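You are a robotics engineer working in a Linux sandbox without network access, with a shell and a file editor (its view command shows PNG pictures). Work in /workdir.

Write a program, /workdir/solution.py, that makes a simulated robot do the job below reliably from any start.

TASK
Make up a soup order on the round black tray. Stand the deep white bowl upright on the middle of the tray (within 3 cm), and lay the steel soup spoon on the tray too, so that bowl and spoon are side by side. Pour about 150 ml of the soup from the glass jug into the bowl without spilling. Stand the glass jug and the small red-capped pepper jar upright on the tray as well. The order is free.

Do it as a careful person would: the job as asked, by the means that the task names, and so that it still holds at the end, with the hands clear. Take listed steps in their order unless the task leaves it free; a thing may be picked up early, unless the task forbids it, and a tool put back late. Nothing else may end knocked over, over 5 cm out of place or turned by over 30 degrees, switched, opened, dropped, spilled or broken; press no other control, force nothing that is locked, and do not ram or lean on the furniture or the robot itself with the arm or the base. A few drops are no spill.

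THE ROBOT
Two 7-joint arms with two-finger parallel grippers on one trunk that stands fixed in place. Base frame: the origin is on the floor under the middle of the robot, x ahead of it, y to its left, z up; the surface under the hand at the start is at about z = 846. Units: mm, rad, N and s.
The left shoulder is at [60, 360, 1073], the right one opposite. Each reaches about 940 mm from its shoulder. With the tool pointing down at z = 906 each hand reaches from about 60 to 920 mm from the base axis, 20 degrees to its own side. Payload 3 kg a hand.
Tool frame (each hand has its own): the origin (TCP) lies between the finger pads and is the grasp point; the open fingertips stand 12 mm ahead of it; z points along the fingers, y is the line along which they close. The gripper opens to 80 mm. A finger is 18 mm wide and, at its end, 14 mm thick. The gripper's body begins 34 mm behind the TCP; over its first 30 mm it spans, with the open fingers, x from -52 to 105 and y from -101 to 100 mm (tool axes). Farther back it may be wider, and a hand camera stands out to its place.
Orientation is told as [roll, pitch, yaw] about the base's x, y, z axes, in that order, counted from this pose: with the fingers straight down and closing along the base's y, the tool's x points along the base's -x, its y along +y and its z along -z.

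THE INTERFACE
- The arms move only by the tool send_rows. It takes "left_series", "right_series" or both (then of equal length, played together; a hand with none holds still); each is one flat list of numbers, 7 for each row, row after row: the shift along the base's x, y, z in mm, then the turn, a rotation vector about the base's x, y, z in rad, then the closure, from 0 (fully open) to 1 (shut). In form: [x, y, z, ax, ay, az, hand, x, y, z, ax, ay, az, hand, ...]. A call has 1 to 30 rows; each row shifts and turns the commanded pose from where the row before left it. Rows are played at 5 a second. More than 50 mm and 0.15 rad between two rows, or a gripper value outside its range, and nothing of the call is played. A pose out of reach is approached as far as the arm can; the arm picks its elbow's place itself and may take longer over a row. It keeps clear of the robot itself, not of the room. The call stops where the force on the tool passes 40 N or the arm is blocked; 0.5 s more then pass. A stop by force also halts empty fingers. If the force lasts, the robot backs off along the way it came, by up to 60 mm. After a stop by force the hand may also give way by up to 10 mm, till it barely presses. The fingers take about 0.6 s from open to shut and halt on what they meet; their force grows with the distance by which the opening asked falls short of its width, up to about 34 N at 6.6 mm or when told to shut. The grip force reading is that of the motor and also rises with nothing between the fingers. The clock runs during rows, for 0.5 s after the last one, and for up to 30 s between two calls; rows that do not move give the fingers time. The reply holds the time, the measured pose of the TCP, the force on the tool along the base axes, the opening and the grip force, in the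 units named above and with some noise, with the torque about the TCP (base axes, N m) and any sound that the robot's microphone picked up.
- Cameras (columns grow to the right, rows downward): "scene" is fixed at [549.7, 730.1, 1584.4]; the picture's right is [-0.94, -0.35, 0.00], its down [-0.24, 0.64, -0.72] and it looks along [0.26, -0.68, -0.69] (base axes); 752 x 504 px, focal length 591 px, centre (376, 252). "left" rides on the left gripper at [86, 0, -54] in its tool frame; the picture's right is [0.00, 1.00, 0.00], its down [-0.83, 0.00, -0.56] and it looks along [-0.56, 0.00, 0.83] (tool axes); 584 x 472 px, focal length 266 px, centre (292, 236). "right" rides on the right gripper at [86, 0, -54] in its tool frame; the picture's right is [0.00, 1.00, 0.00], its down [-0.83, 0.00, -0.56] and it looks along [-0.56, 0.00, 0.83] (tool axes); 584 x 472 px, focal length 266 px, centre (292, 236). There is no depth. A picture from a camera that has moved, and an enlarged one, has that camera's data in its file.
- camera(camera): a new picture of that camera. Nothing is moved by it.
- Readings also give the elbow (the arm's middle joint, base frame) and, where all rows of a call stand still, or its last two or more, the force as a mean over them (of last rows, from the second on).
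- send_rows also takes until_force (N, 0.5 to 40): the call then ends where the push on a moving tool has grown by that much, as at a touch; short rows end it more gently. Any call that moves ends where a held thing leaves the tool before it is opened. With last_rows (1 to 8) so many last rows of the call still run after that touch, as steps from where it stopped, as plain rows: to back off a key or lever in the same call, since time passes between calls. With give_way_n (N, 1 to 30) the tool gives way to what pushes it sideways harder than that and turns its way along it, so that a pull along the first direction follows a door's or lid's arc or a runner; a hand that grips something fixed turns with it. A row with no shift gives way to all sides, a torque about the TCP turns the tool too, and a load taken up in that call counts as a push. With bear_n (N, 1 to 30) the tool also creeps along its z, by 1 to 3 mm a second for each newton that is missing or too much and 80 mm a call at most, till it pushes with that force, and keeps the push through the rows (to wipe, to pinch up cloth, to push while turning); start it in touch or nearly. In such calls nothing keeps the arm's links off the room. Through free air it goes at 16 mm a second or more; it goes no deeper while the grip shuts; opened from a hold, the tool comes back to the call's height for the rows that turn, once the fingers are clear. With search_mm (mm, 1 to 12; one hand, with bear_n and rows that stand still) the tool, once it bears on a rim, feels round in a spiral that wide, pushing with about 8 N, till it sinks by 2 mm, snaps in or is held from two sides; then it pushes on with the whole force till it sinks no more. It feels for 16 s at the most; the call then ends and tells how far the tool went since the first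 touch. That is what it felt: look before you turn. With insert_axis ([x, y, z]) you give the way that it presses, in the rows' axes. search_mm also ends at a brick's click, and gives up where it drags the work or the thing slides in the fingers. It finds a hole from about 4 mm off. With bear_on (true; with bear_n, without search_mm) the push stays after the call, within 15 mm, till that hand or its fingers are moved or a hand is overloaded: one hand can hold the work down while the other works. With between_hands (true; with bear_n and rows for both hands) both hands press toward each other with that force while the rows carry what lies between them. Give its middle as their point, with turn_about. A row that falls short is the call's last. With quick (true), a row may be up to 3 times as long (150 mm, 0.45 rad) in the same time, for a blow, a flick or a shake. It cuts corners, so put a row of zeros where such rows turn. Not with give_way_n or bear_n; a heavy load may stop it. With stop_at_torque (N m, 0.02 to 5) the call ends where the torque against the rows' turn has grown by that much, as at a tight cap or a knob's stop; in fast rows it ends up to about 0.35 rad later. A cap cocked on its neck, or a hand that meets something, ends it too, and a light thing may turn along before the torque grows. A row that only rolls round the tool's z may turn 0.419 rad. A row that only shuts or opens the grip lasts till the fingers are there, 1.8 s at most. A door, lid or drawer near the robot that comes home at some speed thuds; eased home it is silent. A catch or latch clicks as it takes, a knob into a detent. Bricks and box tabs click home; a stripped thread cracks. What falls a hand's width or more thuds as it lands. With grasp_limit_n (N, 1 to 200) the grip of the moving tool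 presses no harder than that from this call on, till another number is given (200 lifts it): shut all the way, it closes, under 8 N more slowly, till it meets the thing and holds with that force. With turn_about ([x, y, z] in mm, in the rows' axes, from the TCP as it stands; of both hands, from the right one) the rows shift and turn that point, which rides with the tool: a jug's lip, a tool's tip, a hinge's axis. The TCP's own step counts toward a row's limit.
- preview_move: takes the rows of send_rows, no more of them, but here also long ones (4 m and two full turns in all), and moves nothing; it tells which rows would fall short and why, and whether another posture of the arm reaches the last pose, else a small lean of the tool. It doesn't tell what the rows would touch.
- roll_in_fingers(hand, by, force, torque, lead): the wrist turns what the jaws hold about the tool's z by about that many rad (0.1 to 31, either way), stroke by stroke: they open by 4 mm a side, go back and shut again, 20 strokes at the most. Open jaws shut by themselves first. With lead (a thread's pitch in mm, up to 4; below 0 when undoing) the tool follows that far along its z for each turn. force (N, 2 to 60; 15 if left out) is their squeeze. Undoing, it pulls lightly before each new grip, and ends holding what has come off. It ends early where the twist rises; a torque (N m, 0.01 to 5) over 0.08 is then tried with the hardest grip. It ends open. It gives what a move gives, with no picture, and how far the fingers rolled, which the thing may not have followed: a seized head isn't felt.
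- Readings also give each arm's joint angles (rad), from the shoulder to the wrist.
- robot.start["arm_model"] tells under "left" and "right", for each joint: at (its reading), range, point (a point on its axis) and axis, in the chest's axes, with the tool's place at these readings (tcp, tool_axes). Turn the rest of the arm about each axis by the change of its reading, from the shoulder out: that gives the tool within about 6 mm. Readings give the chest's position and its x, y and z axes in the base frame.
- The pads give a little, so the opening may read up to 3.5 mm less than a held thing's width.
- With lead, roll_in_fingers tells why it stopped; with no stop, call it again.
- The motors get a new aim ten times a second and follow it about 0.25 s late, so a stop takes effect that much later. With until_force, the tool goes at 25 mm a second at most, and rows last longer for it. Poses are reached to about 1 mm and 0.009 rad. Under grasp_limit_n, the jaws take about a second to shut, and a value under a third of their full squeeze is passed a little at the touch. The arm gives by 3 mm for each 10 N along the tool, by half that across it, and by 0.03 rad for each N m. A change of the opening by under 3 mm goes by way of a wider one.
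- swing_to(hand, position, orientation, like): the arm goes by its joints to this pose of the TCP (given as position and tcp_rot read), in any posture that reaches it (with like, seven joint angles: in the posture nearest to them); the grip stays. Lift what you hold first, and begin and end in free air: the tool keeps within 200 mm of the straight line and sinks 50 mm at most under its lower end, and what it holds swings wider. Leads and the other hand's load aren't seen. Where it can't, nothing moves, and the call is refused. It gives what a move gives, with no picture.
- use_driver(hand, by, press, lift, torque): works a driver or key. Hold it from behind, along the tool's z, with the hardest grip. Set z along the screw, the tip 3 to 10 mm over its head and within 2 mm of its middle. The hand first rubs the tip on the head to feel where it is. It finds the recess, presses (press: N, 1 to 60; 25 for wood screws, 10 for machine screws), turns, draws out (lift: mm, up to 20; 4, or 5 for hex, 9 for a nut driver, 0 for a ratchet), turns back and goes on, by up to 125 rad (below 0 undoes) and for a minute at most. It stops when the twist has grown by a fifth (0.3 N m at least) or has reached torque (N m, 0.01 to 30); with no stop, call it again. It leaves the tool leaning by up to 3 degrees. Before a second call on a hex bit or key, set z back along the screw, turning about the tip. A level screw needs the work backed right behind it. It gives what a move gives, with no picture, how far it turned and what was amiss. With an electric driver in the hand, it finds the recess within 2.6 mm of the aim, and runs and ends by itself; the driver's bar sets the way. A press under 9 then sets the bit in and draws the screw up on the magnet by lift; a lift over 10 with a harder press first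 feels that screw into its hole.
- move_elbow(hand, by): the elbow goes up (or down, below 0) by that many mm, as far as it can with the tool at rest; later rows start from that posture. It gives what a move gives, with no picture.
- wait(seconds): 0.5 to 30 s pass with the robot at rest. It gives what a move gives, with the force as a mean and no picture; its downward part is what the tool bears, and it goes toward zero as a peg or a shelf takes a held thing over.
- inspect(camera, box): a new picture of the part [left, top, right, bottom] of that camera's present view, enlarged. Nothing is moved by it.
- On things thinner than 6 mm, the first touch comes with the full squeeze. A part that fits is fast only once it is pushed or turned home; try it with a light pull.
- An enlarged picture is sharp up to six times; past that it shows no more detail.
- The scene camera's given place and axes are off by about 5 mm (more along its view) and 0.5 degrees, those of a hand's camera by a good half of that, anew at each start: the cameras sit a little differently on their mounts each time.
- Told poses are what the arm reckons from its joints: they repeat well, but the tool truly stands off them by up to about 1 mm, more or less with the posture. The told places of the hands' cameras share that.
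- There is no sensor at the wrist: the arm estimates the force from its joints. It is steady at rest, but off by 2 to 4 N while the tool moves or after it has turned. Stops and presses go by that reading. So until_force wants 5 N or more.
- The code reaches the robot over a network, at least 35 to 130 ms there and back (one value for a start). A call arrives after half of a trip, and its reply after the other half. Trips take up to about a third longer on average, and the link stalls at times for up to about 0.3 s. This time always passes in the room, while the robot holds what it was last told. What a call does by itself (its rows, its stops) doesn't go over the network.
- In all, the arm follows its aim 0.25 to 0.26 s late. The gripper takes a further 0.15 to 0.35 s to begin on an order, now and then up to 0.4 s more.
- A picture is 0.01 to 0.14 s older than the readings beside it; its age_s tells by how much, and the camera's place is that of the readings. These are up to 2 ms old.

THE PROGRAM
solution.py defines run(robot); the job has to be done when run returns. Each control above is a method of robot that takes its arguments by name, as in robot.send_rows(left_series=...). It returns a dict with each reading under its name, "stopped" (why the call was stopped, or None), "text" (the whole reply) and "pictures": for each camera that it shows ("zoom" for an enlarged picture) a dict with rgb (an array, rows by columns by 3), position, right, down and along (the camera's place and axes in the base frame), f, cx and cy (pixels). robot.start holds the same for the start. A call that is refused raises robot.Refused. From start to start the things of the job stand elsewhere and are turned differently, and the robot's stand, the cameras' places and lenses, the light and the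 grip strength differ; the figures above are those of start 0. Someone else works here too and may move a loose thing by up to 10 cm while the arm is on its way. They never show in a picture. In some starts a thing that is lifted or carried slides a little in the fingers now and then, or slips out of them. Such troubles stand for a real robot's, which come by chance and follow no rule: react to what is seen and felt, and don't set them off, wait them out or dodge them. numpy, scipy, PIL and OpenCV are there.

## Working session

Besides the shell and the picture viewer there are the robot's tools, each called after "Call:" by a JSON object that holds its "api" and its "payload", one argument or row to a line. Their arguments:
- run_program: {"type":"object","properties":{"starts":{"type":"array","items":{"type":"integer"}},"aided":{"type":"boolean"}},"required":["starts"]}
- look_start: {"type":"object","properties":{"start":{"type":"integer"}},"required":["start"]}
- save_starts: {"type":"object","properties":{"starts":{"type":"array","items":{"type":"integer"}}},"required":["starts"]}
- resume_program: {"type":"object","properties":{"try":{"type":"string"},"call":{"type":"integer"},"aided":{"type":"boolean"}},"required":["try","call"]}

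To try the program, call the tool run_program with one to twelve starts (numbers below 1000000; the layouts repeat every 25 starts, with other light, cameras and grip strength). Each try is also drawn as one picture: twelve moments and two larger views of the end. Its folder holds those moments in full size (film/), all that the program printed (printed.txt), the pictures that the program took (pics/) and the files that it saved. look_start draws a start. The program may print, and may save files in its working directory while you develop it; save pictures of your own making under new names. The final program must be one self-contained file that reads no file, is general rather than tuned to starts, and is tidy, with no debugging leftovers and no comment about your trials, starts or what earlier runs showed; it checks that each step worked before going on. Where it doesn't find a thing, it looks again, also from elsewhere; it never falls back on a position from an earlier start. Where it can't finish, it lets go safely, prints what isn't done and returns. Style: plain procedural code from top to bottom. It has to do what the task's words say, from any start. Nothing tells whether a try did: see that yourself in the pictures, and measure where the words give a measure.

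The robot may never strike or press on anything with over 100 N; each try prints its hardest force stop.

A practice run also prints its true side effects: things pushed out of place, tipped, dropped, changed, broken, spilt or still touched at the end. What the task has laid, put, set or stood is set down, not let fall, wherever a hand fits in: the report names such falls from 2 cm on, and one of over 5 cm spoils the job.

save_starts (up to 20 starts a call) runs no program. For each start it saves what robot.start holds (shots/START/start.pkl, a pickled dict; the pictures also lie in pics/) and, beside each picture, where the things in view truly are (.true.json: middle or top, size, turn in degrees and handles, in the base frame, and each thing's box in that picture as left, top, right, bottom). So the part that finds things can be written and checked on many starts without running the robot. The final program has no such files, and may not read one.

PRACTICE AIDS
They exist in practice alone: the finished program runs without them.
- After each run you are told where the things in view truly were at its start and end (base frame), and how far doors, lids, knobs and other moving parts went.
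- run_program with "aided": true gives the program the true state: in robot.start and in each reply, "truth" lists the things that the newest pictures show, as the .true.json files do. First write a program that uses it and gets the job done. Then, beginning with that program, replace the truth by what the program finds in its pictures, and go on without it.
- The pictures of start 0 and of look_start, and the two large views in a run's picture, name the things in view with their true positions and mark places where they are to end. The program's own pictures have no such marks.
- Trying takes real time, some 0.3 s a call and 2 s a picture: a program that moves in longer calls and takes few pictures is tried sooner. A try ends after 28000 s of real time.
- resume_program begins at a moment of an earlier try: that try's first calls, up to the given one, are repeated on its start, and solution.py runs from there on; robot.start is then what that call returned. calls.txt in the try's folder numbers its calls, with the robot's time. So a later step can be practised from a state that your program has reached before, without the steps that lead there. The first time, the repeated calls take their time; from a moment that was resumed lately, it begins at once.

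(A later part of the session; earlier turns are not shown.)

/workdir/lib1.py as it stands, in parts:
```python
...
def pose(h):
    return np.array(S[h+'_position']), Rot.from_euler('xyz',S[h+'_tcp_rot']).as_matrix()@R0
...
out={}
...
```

```bash
cd /workdir && ls && cat lib0.py lib1.py truth.py sheet.py && cat solution.py && ls runs
```

```text
lib0.py
lib1.py
m1.py
m2.py
m3.py
pics
runs
sheet.py
shots
solution.py
start0
truth.py
v
vol.py
import numpy as np, cv2, pickle
from scipy.spatial.transform import Rotation as Rot
R0=np.diag([-1.,1,-1])
S={}
def upd(r):
    for k,v in r.items():
        if k!='pictures': S[k]=v
    return r
def pose(h):
    return np.array(S[h+'_position']), Rot.from_euler('xyz',S[h+'_tcp_rot']).as_matrix()@R0
def move(robot,h,p,R,g=0,step=40,ast=0.14,**kw):
    p0,Ra=pose(h)
    d=np.array(p,float)-p0; w=Rot.from_matrix(R@Ra.T).as_rotvec()
    n=int(max(1,np.ceil(np.linalg.norm(d)/step),np.ceil(np.linalg.norm(w)/ast)))
    rows=[[*(d/n),*(w/n),g]]*n
    for i in range(0,n,30):
        r=upd(robot.send_rows(**{h+'_series':[float(x) for row in rows[i:i+30] for x in row]},**kw))
        if r['stopped']: print('STOP',r['stopped']); break
    return r
def Rz(a): return Rot.from_euler('z',a,degrees=True).as_matrix()
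def Ry(a): return Rot.from_euler('y',a,degrees=True).as_matrix()
def Rx(a): return Rot.from_euler('x',a,degrees=True).as_matrix()
def proj(c,P):
    d=np.asarray(P,float)-c['position']; z=d@c['along']
    return np.stack([c['cx']+c['f']*(d@c['right'])/z,c['cy']+c['f']*(d@c['down'])/z],-1)
def zoom(robot,cam,c,P,rad):
    u=proj(c,P); r=rad*c['f']/((np.asarray(P)-c['position'])@c['along'])
    H,W=c['rgb'].shape[:2]
    return robot.inspect(camera=cam,box=[int(max(0,u[0]-r)),int(max(0,u[1]-r)),int(min(W,u[0]+r)),int(min(H,u[1]+r))])
import numpy as np, cv2, pickle
from scipy.spatial.transform import Rotation as Rot
R0=np.diag([-1.,1,-1])
S={}
def upd(r):
    for k,v in r.items():
        if k!='pictures': S[k]=v
    return r
def pose(h):
    return np.array(S[h+'_position']), Rot.from_euler('xyz',S[h+'_tcp_rot']).as_matrix()@R0
def move(robot,h,p,R,g=0,step=40,ast=0.14,**kw):
    p0,Ra=pose(h)
    d=np.array(p,float)-p0; w=Rot.from_matrix(R@Ra.T).as_rotvec()
    n=int(max(1,np.ceil(np.linalg.norm(d)/step),np.ceil(np.linalg.norm(w)/ast)))
    rows=[[*(d/n),*(w/n),g]]*n
    for i in range(0,n,30):
        r=upd(robot.send_rows(**{h+'_series':[float(x) for row in rows[i:i+30] for x in row]},**kw))
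        if r['stopped']: print('STOP',r['stopped']); break
    return r
def Rz(a): return Rot.from_euler('z',a,degrees=True).as_matrix()
def Ry(a): return Rot.from_euler('y',a,degrees=True).as_matrix()
def Rx(a): return Rot.from_euler('x',a,degrees=True).as_matrix()
def proj(c,P):
    d=np.asarray(P,float)-c['position']; z=d@c['along']
    return np.stack([c['cx']+c['f']*(d@c['right'])/z,c['cy']+c['f']*(d@c['down'])/z],-1)
def zoom(robot,cam,c,P,rad):
    u=proj(c,P); r=rad*c['f']/((np.asarray(P)-c['position'])@c['along'])
    H,W=c['rgb'].shape[:2]
    return robot.inspect(camera=cam,box=[int(max(0,u[0]-r)),int(max(0,u[1]-r)),int(min(W,u[0]+r)),int(min(H,u[1]+r))])
out={}
def snap(robot,name,cam,P=None,rad=100):
    r=robot.camera(camera=cam); c=r['pictures'][cam]; out[name]=c
    if P is not None: out[name+'z']=zoom(robot,cam,c,P,rad)['pictures']['zoom']
    print(name,[(t['name'],t['centre'],t['yaw'],t['tilt'],t['foot_top_z']) for t in r['truth'] if t['name'] in WATCH])
    pickle.dump(out,open('out.pkl','wb'))
def st(h,n): print(n,S['t'],S[h+'_position'],S[h+'_tcp_rot'],'F',S[h+'_force'],'M',S[h+'_moment'],'w',S[h+'_gripper_width'],S[h+'_grip_force'],S[h+'_joint angles'],S['stopped'],[l for l in S['text'].split('\n') if l.split(':')[0] not in S and 'allow' not in l])
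def grip(robot,h,g,**kw): return upd(robot.send_rows(**{h+'_series':[0,0,0,0,0,0,g]},**kw))
WATCH=['small glass jug']
def side(a): return Rz(a)@Ry(-90)@R0@Rz(180)
def tiltR(b,t): return Rot.from_rotvec(np.cross([0,0,1],Rz(b)@[1,0,0])*np.radians(t)).as_matrix()
def jug(robot):
    t=[t for t in robot.camera(camera='left')['truth'] if t['name']=='small glass jug'][0]
    return np.array(t['centre'])-11*(Rz(t['yaw'])@[1,0,0])-[0,0,74]
import json,pickle,sys
def truth(i):
    T={}
    for c in ['scene','left','right']:
        for t in json.load(open(f'shots/{i}/pics/000_{c}.true.json'))['things']:
            T.setdefault(t['name'],t).setdefault('cams',set()).add(c[0])
    return T
if __name__=='__main__':
  for n in ['deep bowl','round serving tray','soup spoon','small glass jug','spice jar']:
    print(n)
    for i in range(25):
        t=truth(i).get(n)
        print(i, t and (t['centre'],t['size'],t['yaw'],t['tilt'],t['foot_top_z'],''.join(sorted(t['cams']))))
  for i in range(25):
    d=pickle.load(open(f'shots/{i}/start.pkl','rb'))
    print(i,d['left_position'],d['right_position'],d['chest position'],d['pictures']['scene']['position'],d['pictures']['scene']['f'],d['pictures']['left']['f'],[(n,t['centre']) for n,t in truth(i).items() if n not in ['deep bowl','round serving tray','soup spoon','small glass jug','spice jar']])
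import pickle,cv2,numpy as np,sys
o=pickle.load(open(sys.argv[1]+'/out.pkl','rb'))
z=[]
for n in sys.argv[2:]:
    c=o[n]; im=c['rgb'][:,:,::-1]
    if c['down'][2]>0: im=im[::-1,::-1]
    im=cv2.resize(im,(640,517)); cv2.putText(im,n,(5,20),0,.7,(0,255,255),2); z.append(im)
while len(z)%3: z.append(z[0]*0)
cv2.imwrite('v/a.png',np.vstack([np.hstack(z[i:i+3]) for i in range(0,len(z),3)]))
import numpy as np, cv2, pickle
from scipy.spatial.transform import Rotation as Rot
R0=np.diag([-1.,1,-1])
S={}
def upd(r):
    for k,v in r.items():
        if k!='pictures': S[k]=v
    return r
def pose(h):
    return np.array(S[h+'_position']), Rot.from_euler('xyz',S[h+'_tcp_rot']).as_matrix()@R0
def move(robot,h,p,R,g=0,step=40,ast=0.14,**kw):
    p0,Ra=pose(h)
    d=np.array(p,float)-p0; w=Rot.from_matrix(R@Ra.T).as_rotvec()
    n=int(max(1,np.ceil(np.linalg.norm(d)/step),np.ceil(np.linalg.norm(w)/ast)))
    rows=[[*(d/n),*(w/n),g]]*n
    for i in range(0,n,30):
        r=upd(robot.send_rows(**{h+'_series':[float(x) for row in rows[i:i+30] for x in row]},**kw))
        if r['stopped']: print('STOP',r['stopped']); break
    return r
def Rz(a): return Rot.from_euler('z',a,degrees=True).as_matrix()
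def Ry(a): return Rot.from_euler('y',a,degrees=True).as_matrix()
def Rx(a): return Rot.from_euler('x',a,degrees=True).as_matrix()
def proj(c,P):
    d=np.asarray(P,float)-c['position']; z=d@c['along']
    return np.stack([c['cx']+c['f']*(d@c['right'])/z,c['cy']+c['f']*(d@c['down'])/z],-1)
def zoom(robot,cam,c,P,rad):
    u=proj(c,P); r=rad*c['f']/((np.asarray(P)-c['position'])@c['along'])
    H,W=c['rgb'].shape[:2]
    return robot.inspect(camera=cam,box=[int(max(0,u[0]-r)),int(max(0,u[1]-r)),int(min(W,u[0]+r)),int(min(H,u[1]+r))])
out={}
def snap(robot,name,cam,P=None,rad=100):
    r=robot.camera(camera=cam); c=r['pictures'][cam]; out[name]=c
    if P is not None: out[name+'z']=zoom(robot,cam,c,P,rad)['pictures']['zoom']
    print(name,[(t['name'],t['centre'],t['yaw'],t['tilt'],t['foot_top_z']) for t in r['truth'] if t['name'] in WATCH])
    pickle.dump(out,open('out.pkl','wb'))
def st(h,n): print(n,S['t'],S[h+'_position'],S[h+'_tcp_rot'],'F',S[h+'_force'],'M',S[h+'_moment'],'w',S[h+'_gripper_width'],S[h+'_grip_force'],S[h+'_joint angles'],S['stopped'],[l for l in S['text'].split('\n') if l.split(':')[0] not in S and 'allow' not in l])
def grip(robot,h,g,**kw): return upd(robot.send_rows(**{h+'_series':[0,0,0,0,0,0,g]},**kw))
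WATCH=['small glass jug']
def side(a): return Rz(a)@Ry(-90)@R0@Rz(180)
def tiltR(b,t): return Rot.from_rotvec(np.cross([0,0,1],Rz(b)@[1,0,0])*np.radians(t)).as_matrix()
def jug(robot):
    t=[t for t in robot.camera(camera='left')['truth'] if t['name']=='small glass jug'][0]
    return np.array(t['centre'])-11*(Rz(t['yaw'])@[1,0,0])-[0,0,74]
import json
def run(robot):
    upd(robot.start)
    tr={t['name']:t for t in robot.start['truth']}
    T=np.array(tr['round serving tray']['centre']); Jc=np.array(tr['small glass jug']['centre'])
    def tk(name,h):
        r=robot.camera(camera=h); c=r['pictures'][h]; c['truth']=r['truth']; c['pose']=pose(h); c['hand']=h; out[name]=c; return c
    for h in robot.start['pictures']: out['start_'+h]=dict(robot.start['pictures'][h],truth=robot.start['truth'],hand=h,pose=pose(h) if h!='scene' else None)
    def park(h):
        s=1 if h=='left' else -1
        move(robot,h,[450,480*s,1160],R0,step=48)
    last='left'
    for i,dy in enumerate((0,220,420,600)):
        h='left' if T[1]+dy>0 else 'right'
        if h!=last: park(last)
        last=h
        move(robot,h,[T[0]-40,T[1]+dy,1160],R0,step=48); tk(f's{i}',h)
    for i,dy in enumerate((120,0,-120)):
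        h='left' if Jc[1]+dy>0 else 'right'
        if h!=last: park(last)
        last=h
        move(robot,h,[Jc[0]+40,Jc[1]+dy,1100],Ry(10)@R0,step=48); c=tk(f'j{i}',h)
        out[f'jz{i}']=dict(zoom(robot,h,c,Jc,95)['pictures']['zoom'],truth=c['truth'],pose=c['pose'],hand=h)
    pickle.dump(out,open('out.pkl','wb'))
003_start0
004_start11
005_start11
006_start11
007_start11
008_start11
009_start26
009_start27
009_start31
010_start25
010_start28
010_start29
010_start30
010_start33
010_start34
010_start35
010_start37
010_start38
010_start39
010_start40
010_start41
011_start32
011_start36
011_start42
011_start43
011_start44
011_start45
011_start46
011_start47
011_start48
011_start49
```

View /workdir/start0/pics/000_scene.png

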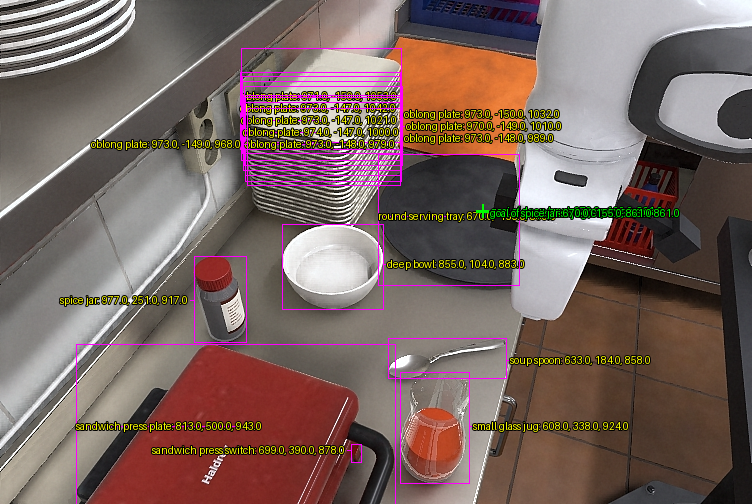

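```bash
cd /workdir && cat > data.py <<'E'
import pickle,glob,numpy as np
def load(i):
    f=[d for d in glob.glob(f'/workdir/runs/0*_start{25+i}') if d.split('/')[-1][:3] in('009','010','011')][-1]
    return pickle.load(open(f+'/out.pkl','rb'))
def tr(o):
    T={}
    for c in o.values():
        for t in c['truth']: T.setdefault(t['name'],t)
    return T
if __name__=='__main__':
  for i in range(25):
    o=load(i);T=tr(o);t=np.array(T['round serving tray']['centre'][:2])
    s=''
    for n in ['deep bowl','soup spoon','small glass jug','spice jar']:
        s+=' %s %s y%d'%(n.split()[-1],[int(x) for x in T[n]['centre'][:2]],T[n]['yaw'])
    print(i,t,s,'press',[int(x) for x in T['sandwich press plate']['centre'][:2]])
  print(T['soup spoon']);print(T['round serving tray']); print(T.keys())
E
python data.py; python sheet.py runs/010_start25 start_left start_right s0 s1 s2 s3 j1 jz0 jz2
```

```text
0 [ 670. -155.]  bowl [855, 104] y-90 spoon [633, 184] y40 jug [608, 338] y-112 jar [977, 251] y-20 press [813, 500]
1 [ 670. -255.]  bowl [855, 4] y-90 spoon [709, 85] y-91 jug [625, 102] y-100 jar [877, 139] y-78 press [813, 400]
2 [ 670. -305.]  bowl [855, -46] y-90 spoon [601, 44] y-73 jug [599, 239] y-55 jar [719, 32] y97 press [813, 350]
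3 [ 670. -205.]  bowl [855, 54] y-90 spoon [621, 67] y176 jug [589, 301] y-87 jar [820, 224] y79 press [813, 450]
4 [ 670. -255.]  bowl [855, 4] y-90 spoon [647, 16] y27 jug [592, 158] y100 jar [827, 185] y42 press [813, 400]
5 [ 670. -255.]  bowl [938, 70] y166 spoon [698, 21] y9 jug [614, 284] y-77 jar [752, 173] y-131 press [813, 400]
6 [ 670. -205.]  bowl [855, 54] y-90 spoon [641, 33] y-6 jug [592, 437] y128 jar [631, 124] y-97 press [813, 450]
7 [ 670. -255.]  bowl [855, 4] y-90 spoon [623, 55] y70 jug [631, 234] y-63 jar [779, 150] y176 press [813, 400]
8 [ 670. -255.]  bowl [922, 52] y-2 spoon [687, 128] y-110 jug [594, 327] y107 jar [571, 118] y82 press [813, 400]
9 [ 670. -255.]  bowl [855, 4] y-90 spoon [597, 131] y-92 jug [584, 392] y106 jar [845, 181] y42 press [813, 400]
10 [ 670. -205.]  bowl [862, 165] y-64 spoon [650, 85] y-90 jug [630, 239] y-90 jar [620, 340] y97 press [813, 450]
11 [ 670. -255.]  bowl [855, 4] y-90 spoon [650, 35] y-90 jug [581, 234] y-84 jar [938, 169] y-139 press [813, 400]
12 [ 670. -255.]  bowl [855, 4] y-90 spoon [665, 60] y35 jug [601, 334] y-90 jar [573, 220] y-172 press [813, 400]
13 [ 670. -155.]  bowl [855, 104] y-90 spoon [623, 127] y-150 jug [598, 320] y67 jar [939, 272] y113 press [813, 500]
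14 [ 670. -205.]  bowl [855, 54] y-90 spoon [629, 104] y-42 jug [593, 439] y-156 jar [912, 235] y-68 press [813, 450]
15 [ 670. -205.]  bowl [962, 109] y-88 spoon [736, 89] y-137 jug [598, 273] y104 jar [746, 217] y99 press [813, 450]
16 [ 670. -255.]  bowl [855, 4] y-90 spoon [594, 99] y-91 jug [598, 273] y-13 jar [809, 180] y-126 press [813, 400]
17 [ 720. -255.]  bowl [905, 4] y-90 spoon [690, 119] y-151 jug [651, 270] y71 jar [919, 148] y69 press [863, 400]
18 [670. -55.]  bowl [855, 204] y-90 spoon [598, 264] y-45 jug [613, 427] y-98 jar [942, 366] y88 press [813, 600]
19 [ 720. -205.]  bowl [909, 93] y-86 spoon [669, 107] y-15 jug [683, 322] y99 jar [915, 243] y-97 press [863, 450]
20 [ 670. -255.]  bowl [855, 4] y-90 spoon [650, 35] y-90 jug [630, 189] y-90 jar [812, 191] y61 press [813, 400]
21 [ 620. -505.]  bowl [805, -246] y-90 spoon [584, -228] y172 jug [547, -48] y-108 jar [956, -162] y130 press [763, 150]
22 [ 620. -505.]  bowl [806, -141] y-1 spoon [589, -153] y3 jug [535, 33] y97 jar [951, -147] y-88 press [763, 150]
23 [ 670. -305.]  bowl [855, -46] y-90 spoon [608, 26] y-58 jug [611, 214] y-64 jar [924, 104] y62 press [813, 350]
24 [ 670. -255.]  bowl [855, 4] y-90 spoon [628, 52] y-178 jug [582, 303] y-94 jar [579, 192] y118 press [813, 400]
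{'name': 'soup spoon', 'centre': [628.0, 52.0, 858.0], 'size': [194.0, 38.0, 16.0], 'yaw': -178.0, 'tilt': 0, 'foot_top_z': [850.0, 866.0]}
{'name': 'round serving tray', 'centre': [670.0, -255.0, 859.0], 'size': [385.0, 375.0, 18.0], 'yaw': -90.0, 'tilt': 0, 'foot_top_z': [850.0, 868.0]}
dict_keys(['deep bowl', 'round serving tray', 'soup spoon', 'small glass jug', 'spice jar', 'sandwich press switch', 'oblong plate', 'sandwich press plate', 'sandwich press', 'toaster browning dial', 'toaster lever'])
```

View /workdir/v/a.png

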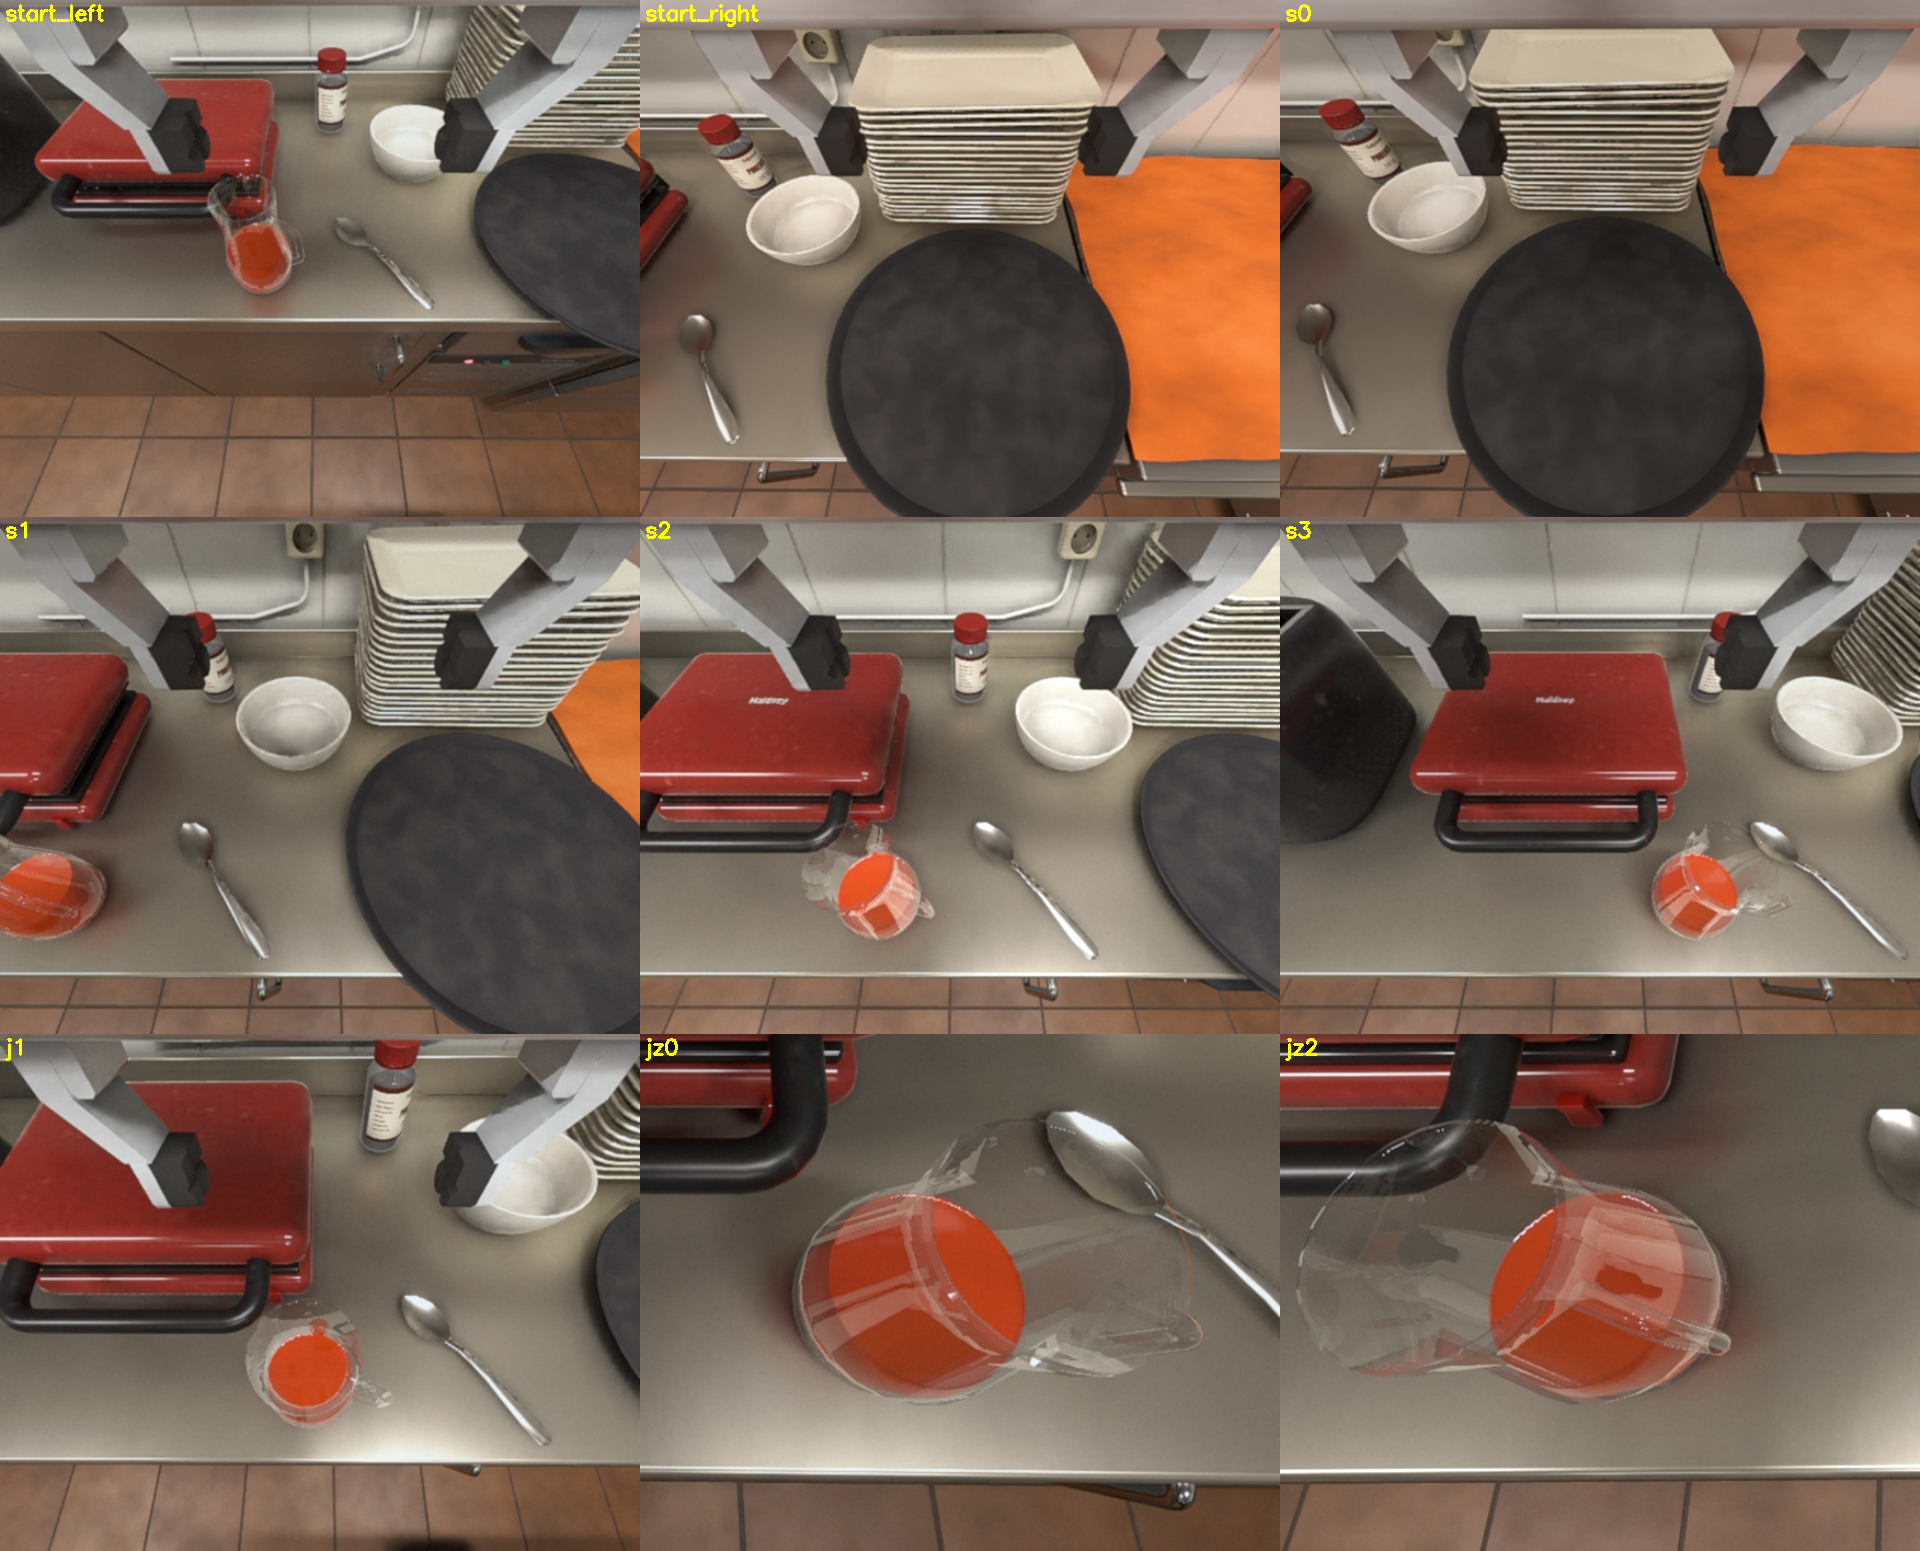

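```bash
cd /workdir && python - <<'E'
import pickle
d=pickle.load(open('shots/0/start.pkl','rb'))
for h in ('left','right'):
    m=d['arm_model'][h]; print(h, m if h=='right' else '')
print([k for k in d])
print({k:v for k,v in d['pictures']['left'].items() if k!='rgb'})
E
cut -c1-260 runs/008_start11/printed.txt | head -30; cat vol.py
```

```text
left 
right {'at': [0.09163, -0.00489, 0.08395, 1.75737, 0.00052, 1.38946, 0.17488], 'range': [[-2.86234, 2.86234], [-1.72788, 1.72788], [-2.86234, 2.86234], [0.10472, 3.03687], [-2.86234, 2.86234], [-0.57596, 3.12414], [-3.64774, 2.07694]], 'point': [[60.0, -360.0, 0.0], [60.0, -360.0, 0.0], [58.5, -360.1, 316.0], [139.7, -345.7, 316.4], [526.3, -277.1, 328.1], [526.3, -277.1, 328.1], [612.9, -261.8, 221.1]], 'axis': [[0.0, 0.0, 1.0], [-0.0915, 0.9958, 0.0], [-0.0048, -0.0004, 1.0], [-0.1747, 0.9846, -0.0004], [0.9684, 0.1718, -0.1808], [-0.1747, 0.9846, 0.0001], [-0.0004, 0.0, -1.0]], 'slides': [False, False, False, False, False, False, False], 'tcp': [612.8, -261.8, 121.1], 'tool_axes': [[-1.0, -0.0007, 0.0004], [-0.0007, 1.0, 0.0], [-0.0004, 0.0, -1.0]]}
['stopped', 'text', 't', 'left_position', 'left_tcp_rot', 'left_force', 'left_moment', 'left_gripper_width', 'left_grip_force', 'left_joint angles', 'left_elbow', 'right_position', 'right_tcp_rot', 'right_force', 'right_moment', 'right_gripper_width', 'right_grip_force', 'right_joint angles', 'right_elbow', 'chest position', 'chest axes', 'pictures', 'arm_model']
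{'position': array([ 453.7,  320.8, 1261. ]), 'right': array([-5.0e-04,  1.0e+00,  1.2e-03]), 'down': array([ 8.265e-01, -1.000e-04,  5.630e-01]), 'along': array([ 0.563 ,  0.0013, -0.8265]), 'f': 266.2, 'cx': 292.0, 'cy': 236.0, 'age_s': 0.022}
L 88.9 [561.0, 419.9, 1099.5] [0.007, -0.695, -1.4] F [-2.5, 2.0, -2.5] M [-0.18, -0.08, 0.18] w 79.6 0.0 [-0.218, -0.089, -0.127, 2.162, 0.707, 1.285, -2.025] None []
grip 96.5 [601.9, 123.1, 961.3] [-2.517, 1.571, 1.669] F [-2.2, -2.8, 6.1] M [-0.35, 0.15, -0.16] w 62.4 20.5 [0.218, 0.579, 0.459, 1.96, 2.592, 0.888, 0.101] None []
over 102.9 [612.3, -231.8, 1039.1] [-0.801, 1.569, -2.892] F [-2.7, 1.0, -1.0] M [-0.53, 0.35, -0.46] w 62.4 21.1 [-0.253, 0.117, 0.187, 2.403, 1.936, 1.293, 0.571] None []
L 105.4 [639.1, 59.3, 960.0] [-0.007, -0.972, -1.569] F [-4.0, 2.3, -2.3] M [-0.36, 0.19, 0.1] w 79.6 0.1 [0.063, 0.419, 0.267, 1.953, 1.201, 0.888, -2.142] None []
p0 [('small glass jug', [619.0, -221.0, 1002.0], 60.0, 0, [927.0, 1076.0])]
a64 112.2 [599.1, -225.4, 1038.8] [-1.573, 0.454, 2.613] F [-1.9, -2.1, -1.3] M [-0.51, 0.01, -0.04] w 62.4 20.7 [-0.255, 0.084, 0.202, 2.45, 1.963, 1.293, 1.667] None []
p64 [('small glass jug', [577.0, -197.0, 1023.0], 60.0, 64, [952.0, 1093.0])]
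w64 115.8 [599.2, -225.4, 1038.9] [-1.573, 0.454, 2.613] F [-1.8, -1.9, -1.4] M [-0.48, 0.02, -0.01] w 62.4 20.8 [-0.255, 0.084, 0.202, 2.45, 1.963, 1.293, 1.667] None []
q64 [('small glass jug', [577.0, -197.0, 1023.0], 60.0, 64, [952.0, 1093.0])]
a66 117.2 [599.2, -225.1, 1039.3] [-1.569, 0.422, 2.623] F [-2.2, -1.8, -1.3] M [-0.65, 0.05, -0.06] w 62.4 20.8 [-0.255, 0.084, 0.202, 2.445, 1.953, 1.293, 1.705] None []
p66 [('small glass jug', [576.0, -197.0, 1024.0], 60.0, 66, [955.0, 1093.0])]
w66 120.8 [599.3, -225.0, 1039.3] [-1.569, 0.422, 2.623] F [-2.2, -1.9, -1.5] M [-0.66, 0.0, -0.05] w 62.4 20.8 [-0.255, 0.084, 0.202, 2.445, 1.953, 1.293, 1.705] None []
q66 [('small glass jug', [576.0, -197.0, 1024.0], 60.0, 66, [955.0, 1093.0])]
a68 122.5 [599.5, -225.2, 1038.6] [-1.574, 0.379, 2.613] F [-2.4, -1.4, -1.1] M [-0.5, 0.07, -0.23] w 62.4 20.9 [-0.255, 0.086, 0.202, 2.449, 1.963, 1.295, 1.74] None []
p68 [('small glass jug', [576.0, -197.0, 1025.0], 60.0, 68, [958.0, 1092.0])]
w68 126.1 [599.5, -225.2, 1038.6] [-1.574, 0.379, 2.615] F [-2.6, -1.6, -1.0] M [-0.57, 0.01, -0.27] w 62.4 21.1 [-0.255, 0.086, 0.202, 2.449, 1.963, 1.295, 1.74] None []
q68 [('small glass jug', [576.0, -197.0, 1025.0], 60.0, 68, [958.0, 1092.0])]
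a70 127.5 [600.9, -225.4, 1038.3] [-1.566, 0.353, 2.616] F [-2.1, -2.5, -1.6] M [-0.55, 0.05, -0.11] w 62.4 20.9 [-0.253, 0.086, 0.204, 2.443, 1.958, 1.288, 1.772] None []
p70 [('small glass jug', [577.0, -197.0, 1026.0], 60.0, 70, [960.0, 1091.0])]
w70 131.2 [600.9, -225.4, 1038.4] [-1.567, 0.353, 2.616] F [-2.1, -2.4, -1.5] M [-0.5, 0.05, -0.15] w 62.4 21.1 [-0.253, 0.086, 0.204, 2.443, 1.958, 1.288, 1.772] None []
q70 [('small glass jug', [577.0, -197.0, 1026.0], 60.0, 70, [960.0, 1091.0])]
a72 132.8 [601.0, -226.5, 1039.5] [-1.575, 0.312, 2.62] F [-1.9, -0.9, -2.3] M [-0.45, 0.07, -0.11] w 62.4 20.9 [-0.257, 0.091, 0.201, 2.44, 1.953, 1.3, 1.813] None []
p72 [('small glass jug', [577.0, -197.0, 1028.0], 60.0, 72, [965.0, 1092.0])]
w72 136.4 [600.9, -226.4, 1039.5] [-1.575, 0.312, 2.62] F [-2.0, -1.5, -2.0] M [-0.44, 0.06, -0.06] w 62.4 20.9 [-0.257, 0.091, 0.201, 2.44, 1.953, 1.3, 1.813] None []
q72 [('small glass jug', [577.0, -197.0, 1028.0], 60.0, 72, [965.0, 1092.0])]
a74 137.9 [602.3, -226.2, 1039.0] [-1.568, 0.279, 2.613] F [-1.2, -1.4, -1.8] M [-0.46, 0.09, -0.01] w 62.4 21.1 [-0.255, 0.087, 0.204, 2.44, 1.962, 1.285, 1.847] None []
p74 [('small glass jug', [578.0, -197.0, 1029.0], 60.0, 74, [968.0, 1090.0])]
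w74 141.5 [602.2, -226.2, 1038.9] [-1.568, 0.279, 2.613] F [-1.3, -1.1, -1.6] M [-0.48, 0.11, -0.04] w 62.4 21.4 [-0.255, 0.089, 0.204, 2.44, 1.96, 1.286, 1.847] None []
q74 [('small glass jug', [578.0, -197.0, 1029.0], 60.0, 74, [968.0, 1090.0])]
a76 143.0 [602.3, -226.2, 1039.1] [-1.571, 0.245, 2.623] F [-1.6, -0.6, -0.9] M [-0.4, 0.09, -0.07] w 62.4 20.7 [-0.257, 0.094, 0.202, 2.435, 1.948, 1.297, 1.883] None []
import numpy as np
Z=np.arange(8,148,.25)+.125; r=np.interp(Z,[0,10,48,109,148],[33,36.5,39,27.3,30.7])
def kept(t):
    t=np.radians(t); s=np.clip((30.7-(148-Z)/np.tan(t))/r,-1,1)
    return (r*r*(np.arccos(s)-s*np.sqrt(1-s*s))).sum()*.25/1000
def level(h): return (np.pi*r*r*(Z<h)).sum()*.25/1000
if __name__=='__main__':
    print([(t,round(kept(t))) for t in range(58,92,2)]); print([(h,round(level(h))) for h in (25,30,31,35,60,64.5,66)])
```

```bash
cd /workdir && cat > ik.py <<'E'
import pickle,numpy as np
from scipy.spatial.transform import Rotation as Rot
AM=pickle.load(open('/workdir/shots/0/start.pkl','rb'))['arm_model']
R0=np.diag([-1.,1,-1])
def fk(h,q):
    m=AM[h]; R=np.eye(3); t=np.zeros(3); P=[];A=[]
    for i in range(7):
        p=R@m['point'][i]+t; a=R@m['axis'][i]; a/=np.linalg.norm(a); P.append(p+[0,0,1073]);A.append(a)
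        Q=Rot.from_rotvec(a*(q[i]-m['at'][i])).as_matrix(); R=Q@R; t=Q@(t-p)+p
    return R@m['tcp']+t+[0,0,1073], R@np.array(m['tool_axes']).T, np.array(P),np.array(A)
def ik(h,pose,q):
    q=np.array(q,float); Rt=Rot.from_euler('xyz',pose[3:],degrees=True).as_matrix()@R0
    for it in range(100):
        p,R,P,A=fk(h,q); e=np.r_[(pose[:3]-p)/300,Rot.from_matrix(Rt@R.T).as_rotvec()]
        if np.abs(e).max()<1e-4: break
        J=np.r_[np.cross(A,p-P).T/300,A.T]; dq=J.T@np.linalg.solve(J@J.T+1e-4*np.eye(6),e)
        q+=dq*min(1,.2/np.abs(dq).max())
    return q,np.abs(e).max(),P
if __name__=='__main__':
  np.set_printoptions(precision=2,suppress=True,linewidth=200)
  for T in [(670,-55),(670,-255),(720,-255),(620,-505)]:
    for a in (45,60,75):
      for like in ([-.25,.2,.2,2.45,1.95,1.3,.5],[-.9,.4,.8,2.45,1.9,1.1,.5]):
        g=np.array([T[0]-113,T[1]+65,969,90,90,a-90.]); q,e,P=ik('right',g,like)
        d=np.radians(a-90); p=np.array([T[0]-57*np.cos(d),T[1]-57*np.sin(d),1039,90,175,a-90.]); q2=q
        for f in np.linspace(0,1,12): q2,e2,P2=ik('right',g+(p-g)*f,q2)
        print(T,a,q,round(e,3),q2,round(e2,3),P[4].round())
E
python ik.py
```

```text
(670, -55) 45 [ 0.09  0.3   0.49  2.39  2.88  1.06 -0.01] 0.0 [-0.16  0.28  0.66  2.2   2.73  0.84  1.59] 0.0 [ 412. -137. 1057.]
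(670, -55) 45 [-0.44  0.49  0.99  2.37  2.83  0.99 -0.25] 0.0 [-0.79  0.9   1.36  2.13  2.74  0.59  0.92] 0.0 [ 426. -152. 1054.]
(670, -55) 60 [0.04 0.33 0.45 2.34 2.49 1.08 0.18] 0.0 [-0.16  0.27  0.57  2.22  2.31  0.96  1.86] 0.0 [ 440. -161. 1055.]
(670, -55) 60 [-0.48  0.53  0.98  2.31  2.42  0.91 -0.01] 0.0 [-0.81  0.76  1.33  2.14  2.2   0.56  1.51] 0.0 [ 455. -170. 1057.]
(670, -55) 75 [0.01 0.38 0.41 2.26 2.11 1.15 0.36] 0.0 [-0.15  0.3   0.46  2.17  1.95  1.13  2.06] 0.0 [ 474. -182. 1051.]
(670, -55) 75 [-0.49  0.58  0.95  2.24  1.99  0.91  0.24] 0.0 [-0.71  0.55  1.1   2.15  1.78  0.86  1.98] 0.0 [ 483. -184. 1054.]
(670, -255) 45 [-0.18  0.11  0.29  2.64  2.42  1.25  0.23] 0.0 [-0.24  0.08  0.3   2.44  2.31  1.1   1.91] 0.0 [ 397. -322. 1055.]
(670, -255) 45 [-0.87  0.2   0.96  2.63  2.38  1.17  0.15] 0.0 [-1.03  0.17  1.11  2.43  2.27  1.01  1.84] 0.0 [ 402. -327. 1056.]
(670, -255) 60 [-0.22  0.18  0.24  2.55  2.06  1.33  0.34] 0.0 [-0.29  0.14  0.24  2.38  1.95  1.27  2.05] 0.0 [ 428. -354. 1052.]
(670, -255) 60 [-0.88  0.29  0.89  2.53  1.99  1.18  0.28] 0.0 [-1.    0.24  0.97  2.37  1.88  1.14  2.01] 0.0 [ 432. -357. 1053.]
(670, -255) 75 [-0.25  0.27  0.2   2.41  1.74  1.43  0.44] 0.0 [-0.31  0.24  0.17  2.25  1.64  1.47  2.14] 0.0 [ 467. -380. 1048.]
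(670, -255) 75 [-0.86  0.39  0.83  2.41  1.62  1.23  0.42] 0.0 [-0.91  0.33  0.82  2.25  1.53  1.3   2.14] 0.0 [ 469. -381. 1049.]
(720, -255) 45 [-0.17  0.22  0.28  2.48  2.39  1.19  0.25] 0.0 [-0.28  0.21  0.35  2.27  2.27  1.04  1.93] 0.0 [ 445. -321. 1054.]
(720, -255) 45 [-0.8   0.35  0.9   2.46  2.33  1.06  0.13] 0.0 [-1.    0.44  1.12  2.23  2.18  0.82  1.76] 0.0 [ 453. -328. 1056.]
(720, -255) 60 [-0.21  0.28  0.23  2.39  2.04  1.28  0.39] 0.0 [-0.29  0.26  0.26  2.21  1.92  1.22  2.08] 0.0 [ 475. -353. 1050.]
(720, -255) 60 [-0.81  0.42  0.85  2.37  1.93  1.09  0.31] 0.0 [-0.91  0.41  0.93  2.19  1.8   1.02  2.03] 0.0 [ 480. -356. 1053.]
(720, -255) 75 [-0.23  0.37  0.2   2.25  1.72  1.4   0.5 ] 0.0 [-0.3   0.36  0.18  2.07  1.63  1.44  2.19] 0.0 [ 513. -379. 1046.]
(720, -255) 75 [-0.79  0.51  0.8   2.25  1.57  1.17  0.48] 0.0 [-0.82  0.46  0.76  2.08  1.48  1.23  2.19] 0.0 [ 514. -379. 1047.]
(620, -505) 45 [-0.55  0.13 -0.08  2.63  1.72  1.52  0.38] 0.0 [-0.53  0.1  -0.04  2.43  1.75  1.45  2.08] 0.0 [ 337. -563. 1051.]
(620, -505) 45 [-1.26  0.16  0.63  2.62  1.67  1.43  0.37] 0.0 [-1.23  0.13  0.68  2.43  1.71  1.38  2.07] 0.0 [ 338. -564. 1051.]
(620, -505) 60 [-0.57  0.24 -0.09  2.46  1.46  1.65  0.44] 0.0 [-0.55  0.22 -0.1   2.26  1.49  1.66  2.14] 0.0 [ 371. -601. 1049.]
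(620, -505) 60 [-1.23  0.28  0.58  2.47  1.37  1.49  0.46] 0.0 [-1.19  0.26  0.58  2.27  1.4   1.52  2.15] 0.0 [ 370. -600. 1048.]
(620, -505) 75 [-0.57  0.35 -0.09  2.28  1.24  1.78  0.47] 0.0 [-0.54  0.37 -0.15  2.04  1.29  1.88  2.16] 0.0 [ 415. -630. 1047.]
(620, -505) 75 [-1.19  0.4   0.56  2.3   1.12  1.59  0.54] 0.0 [-1.11  0.4   0.48  2.06  1.15  1.7   2.21] 0.0 [ 410. -628. 1045.]
```

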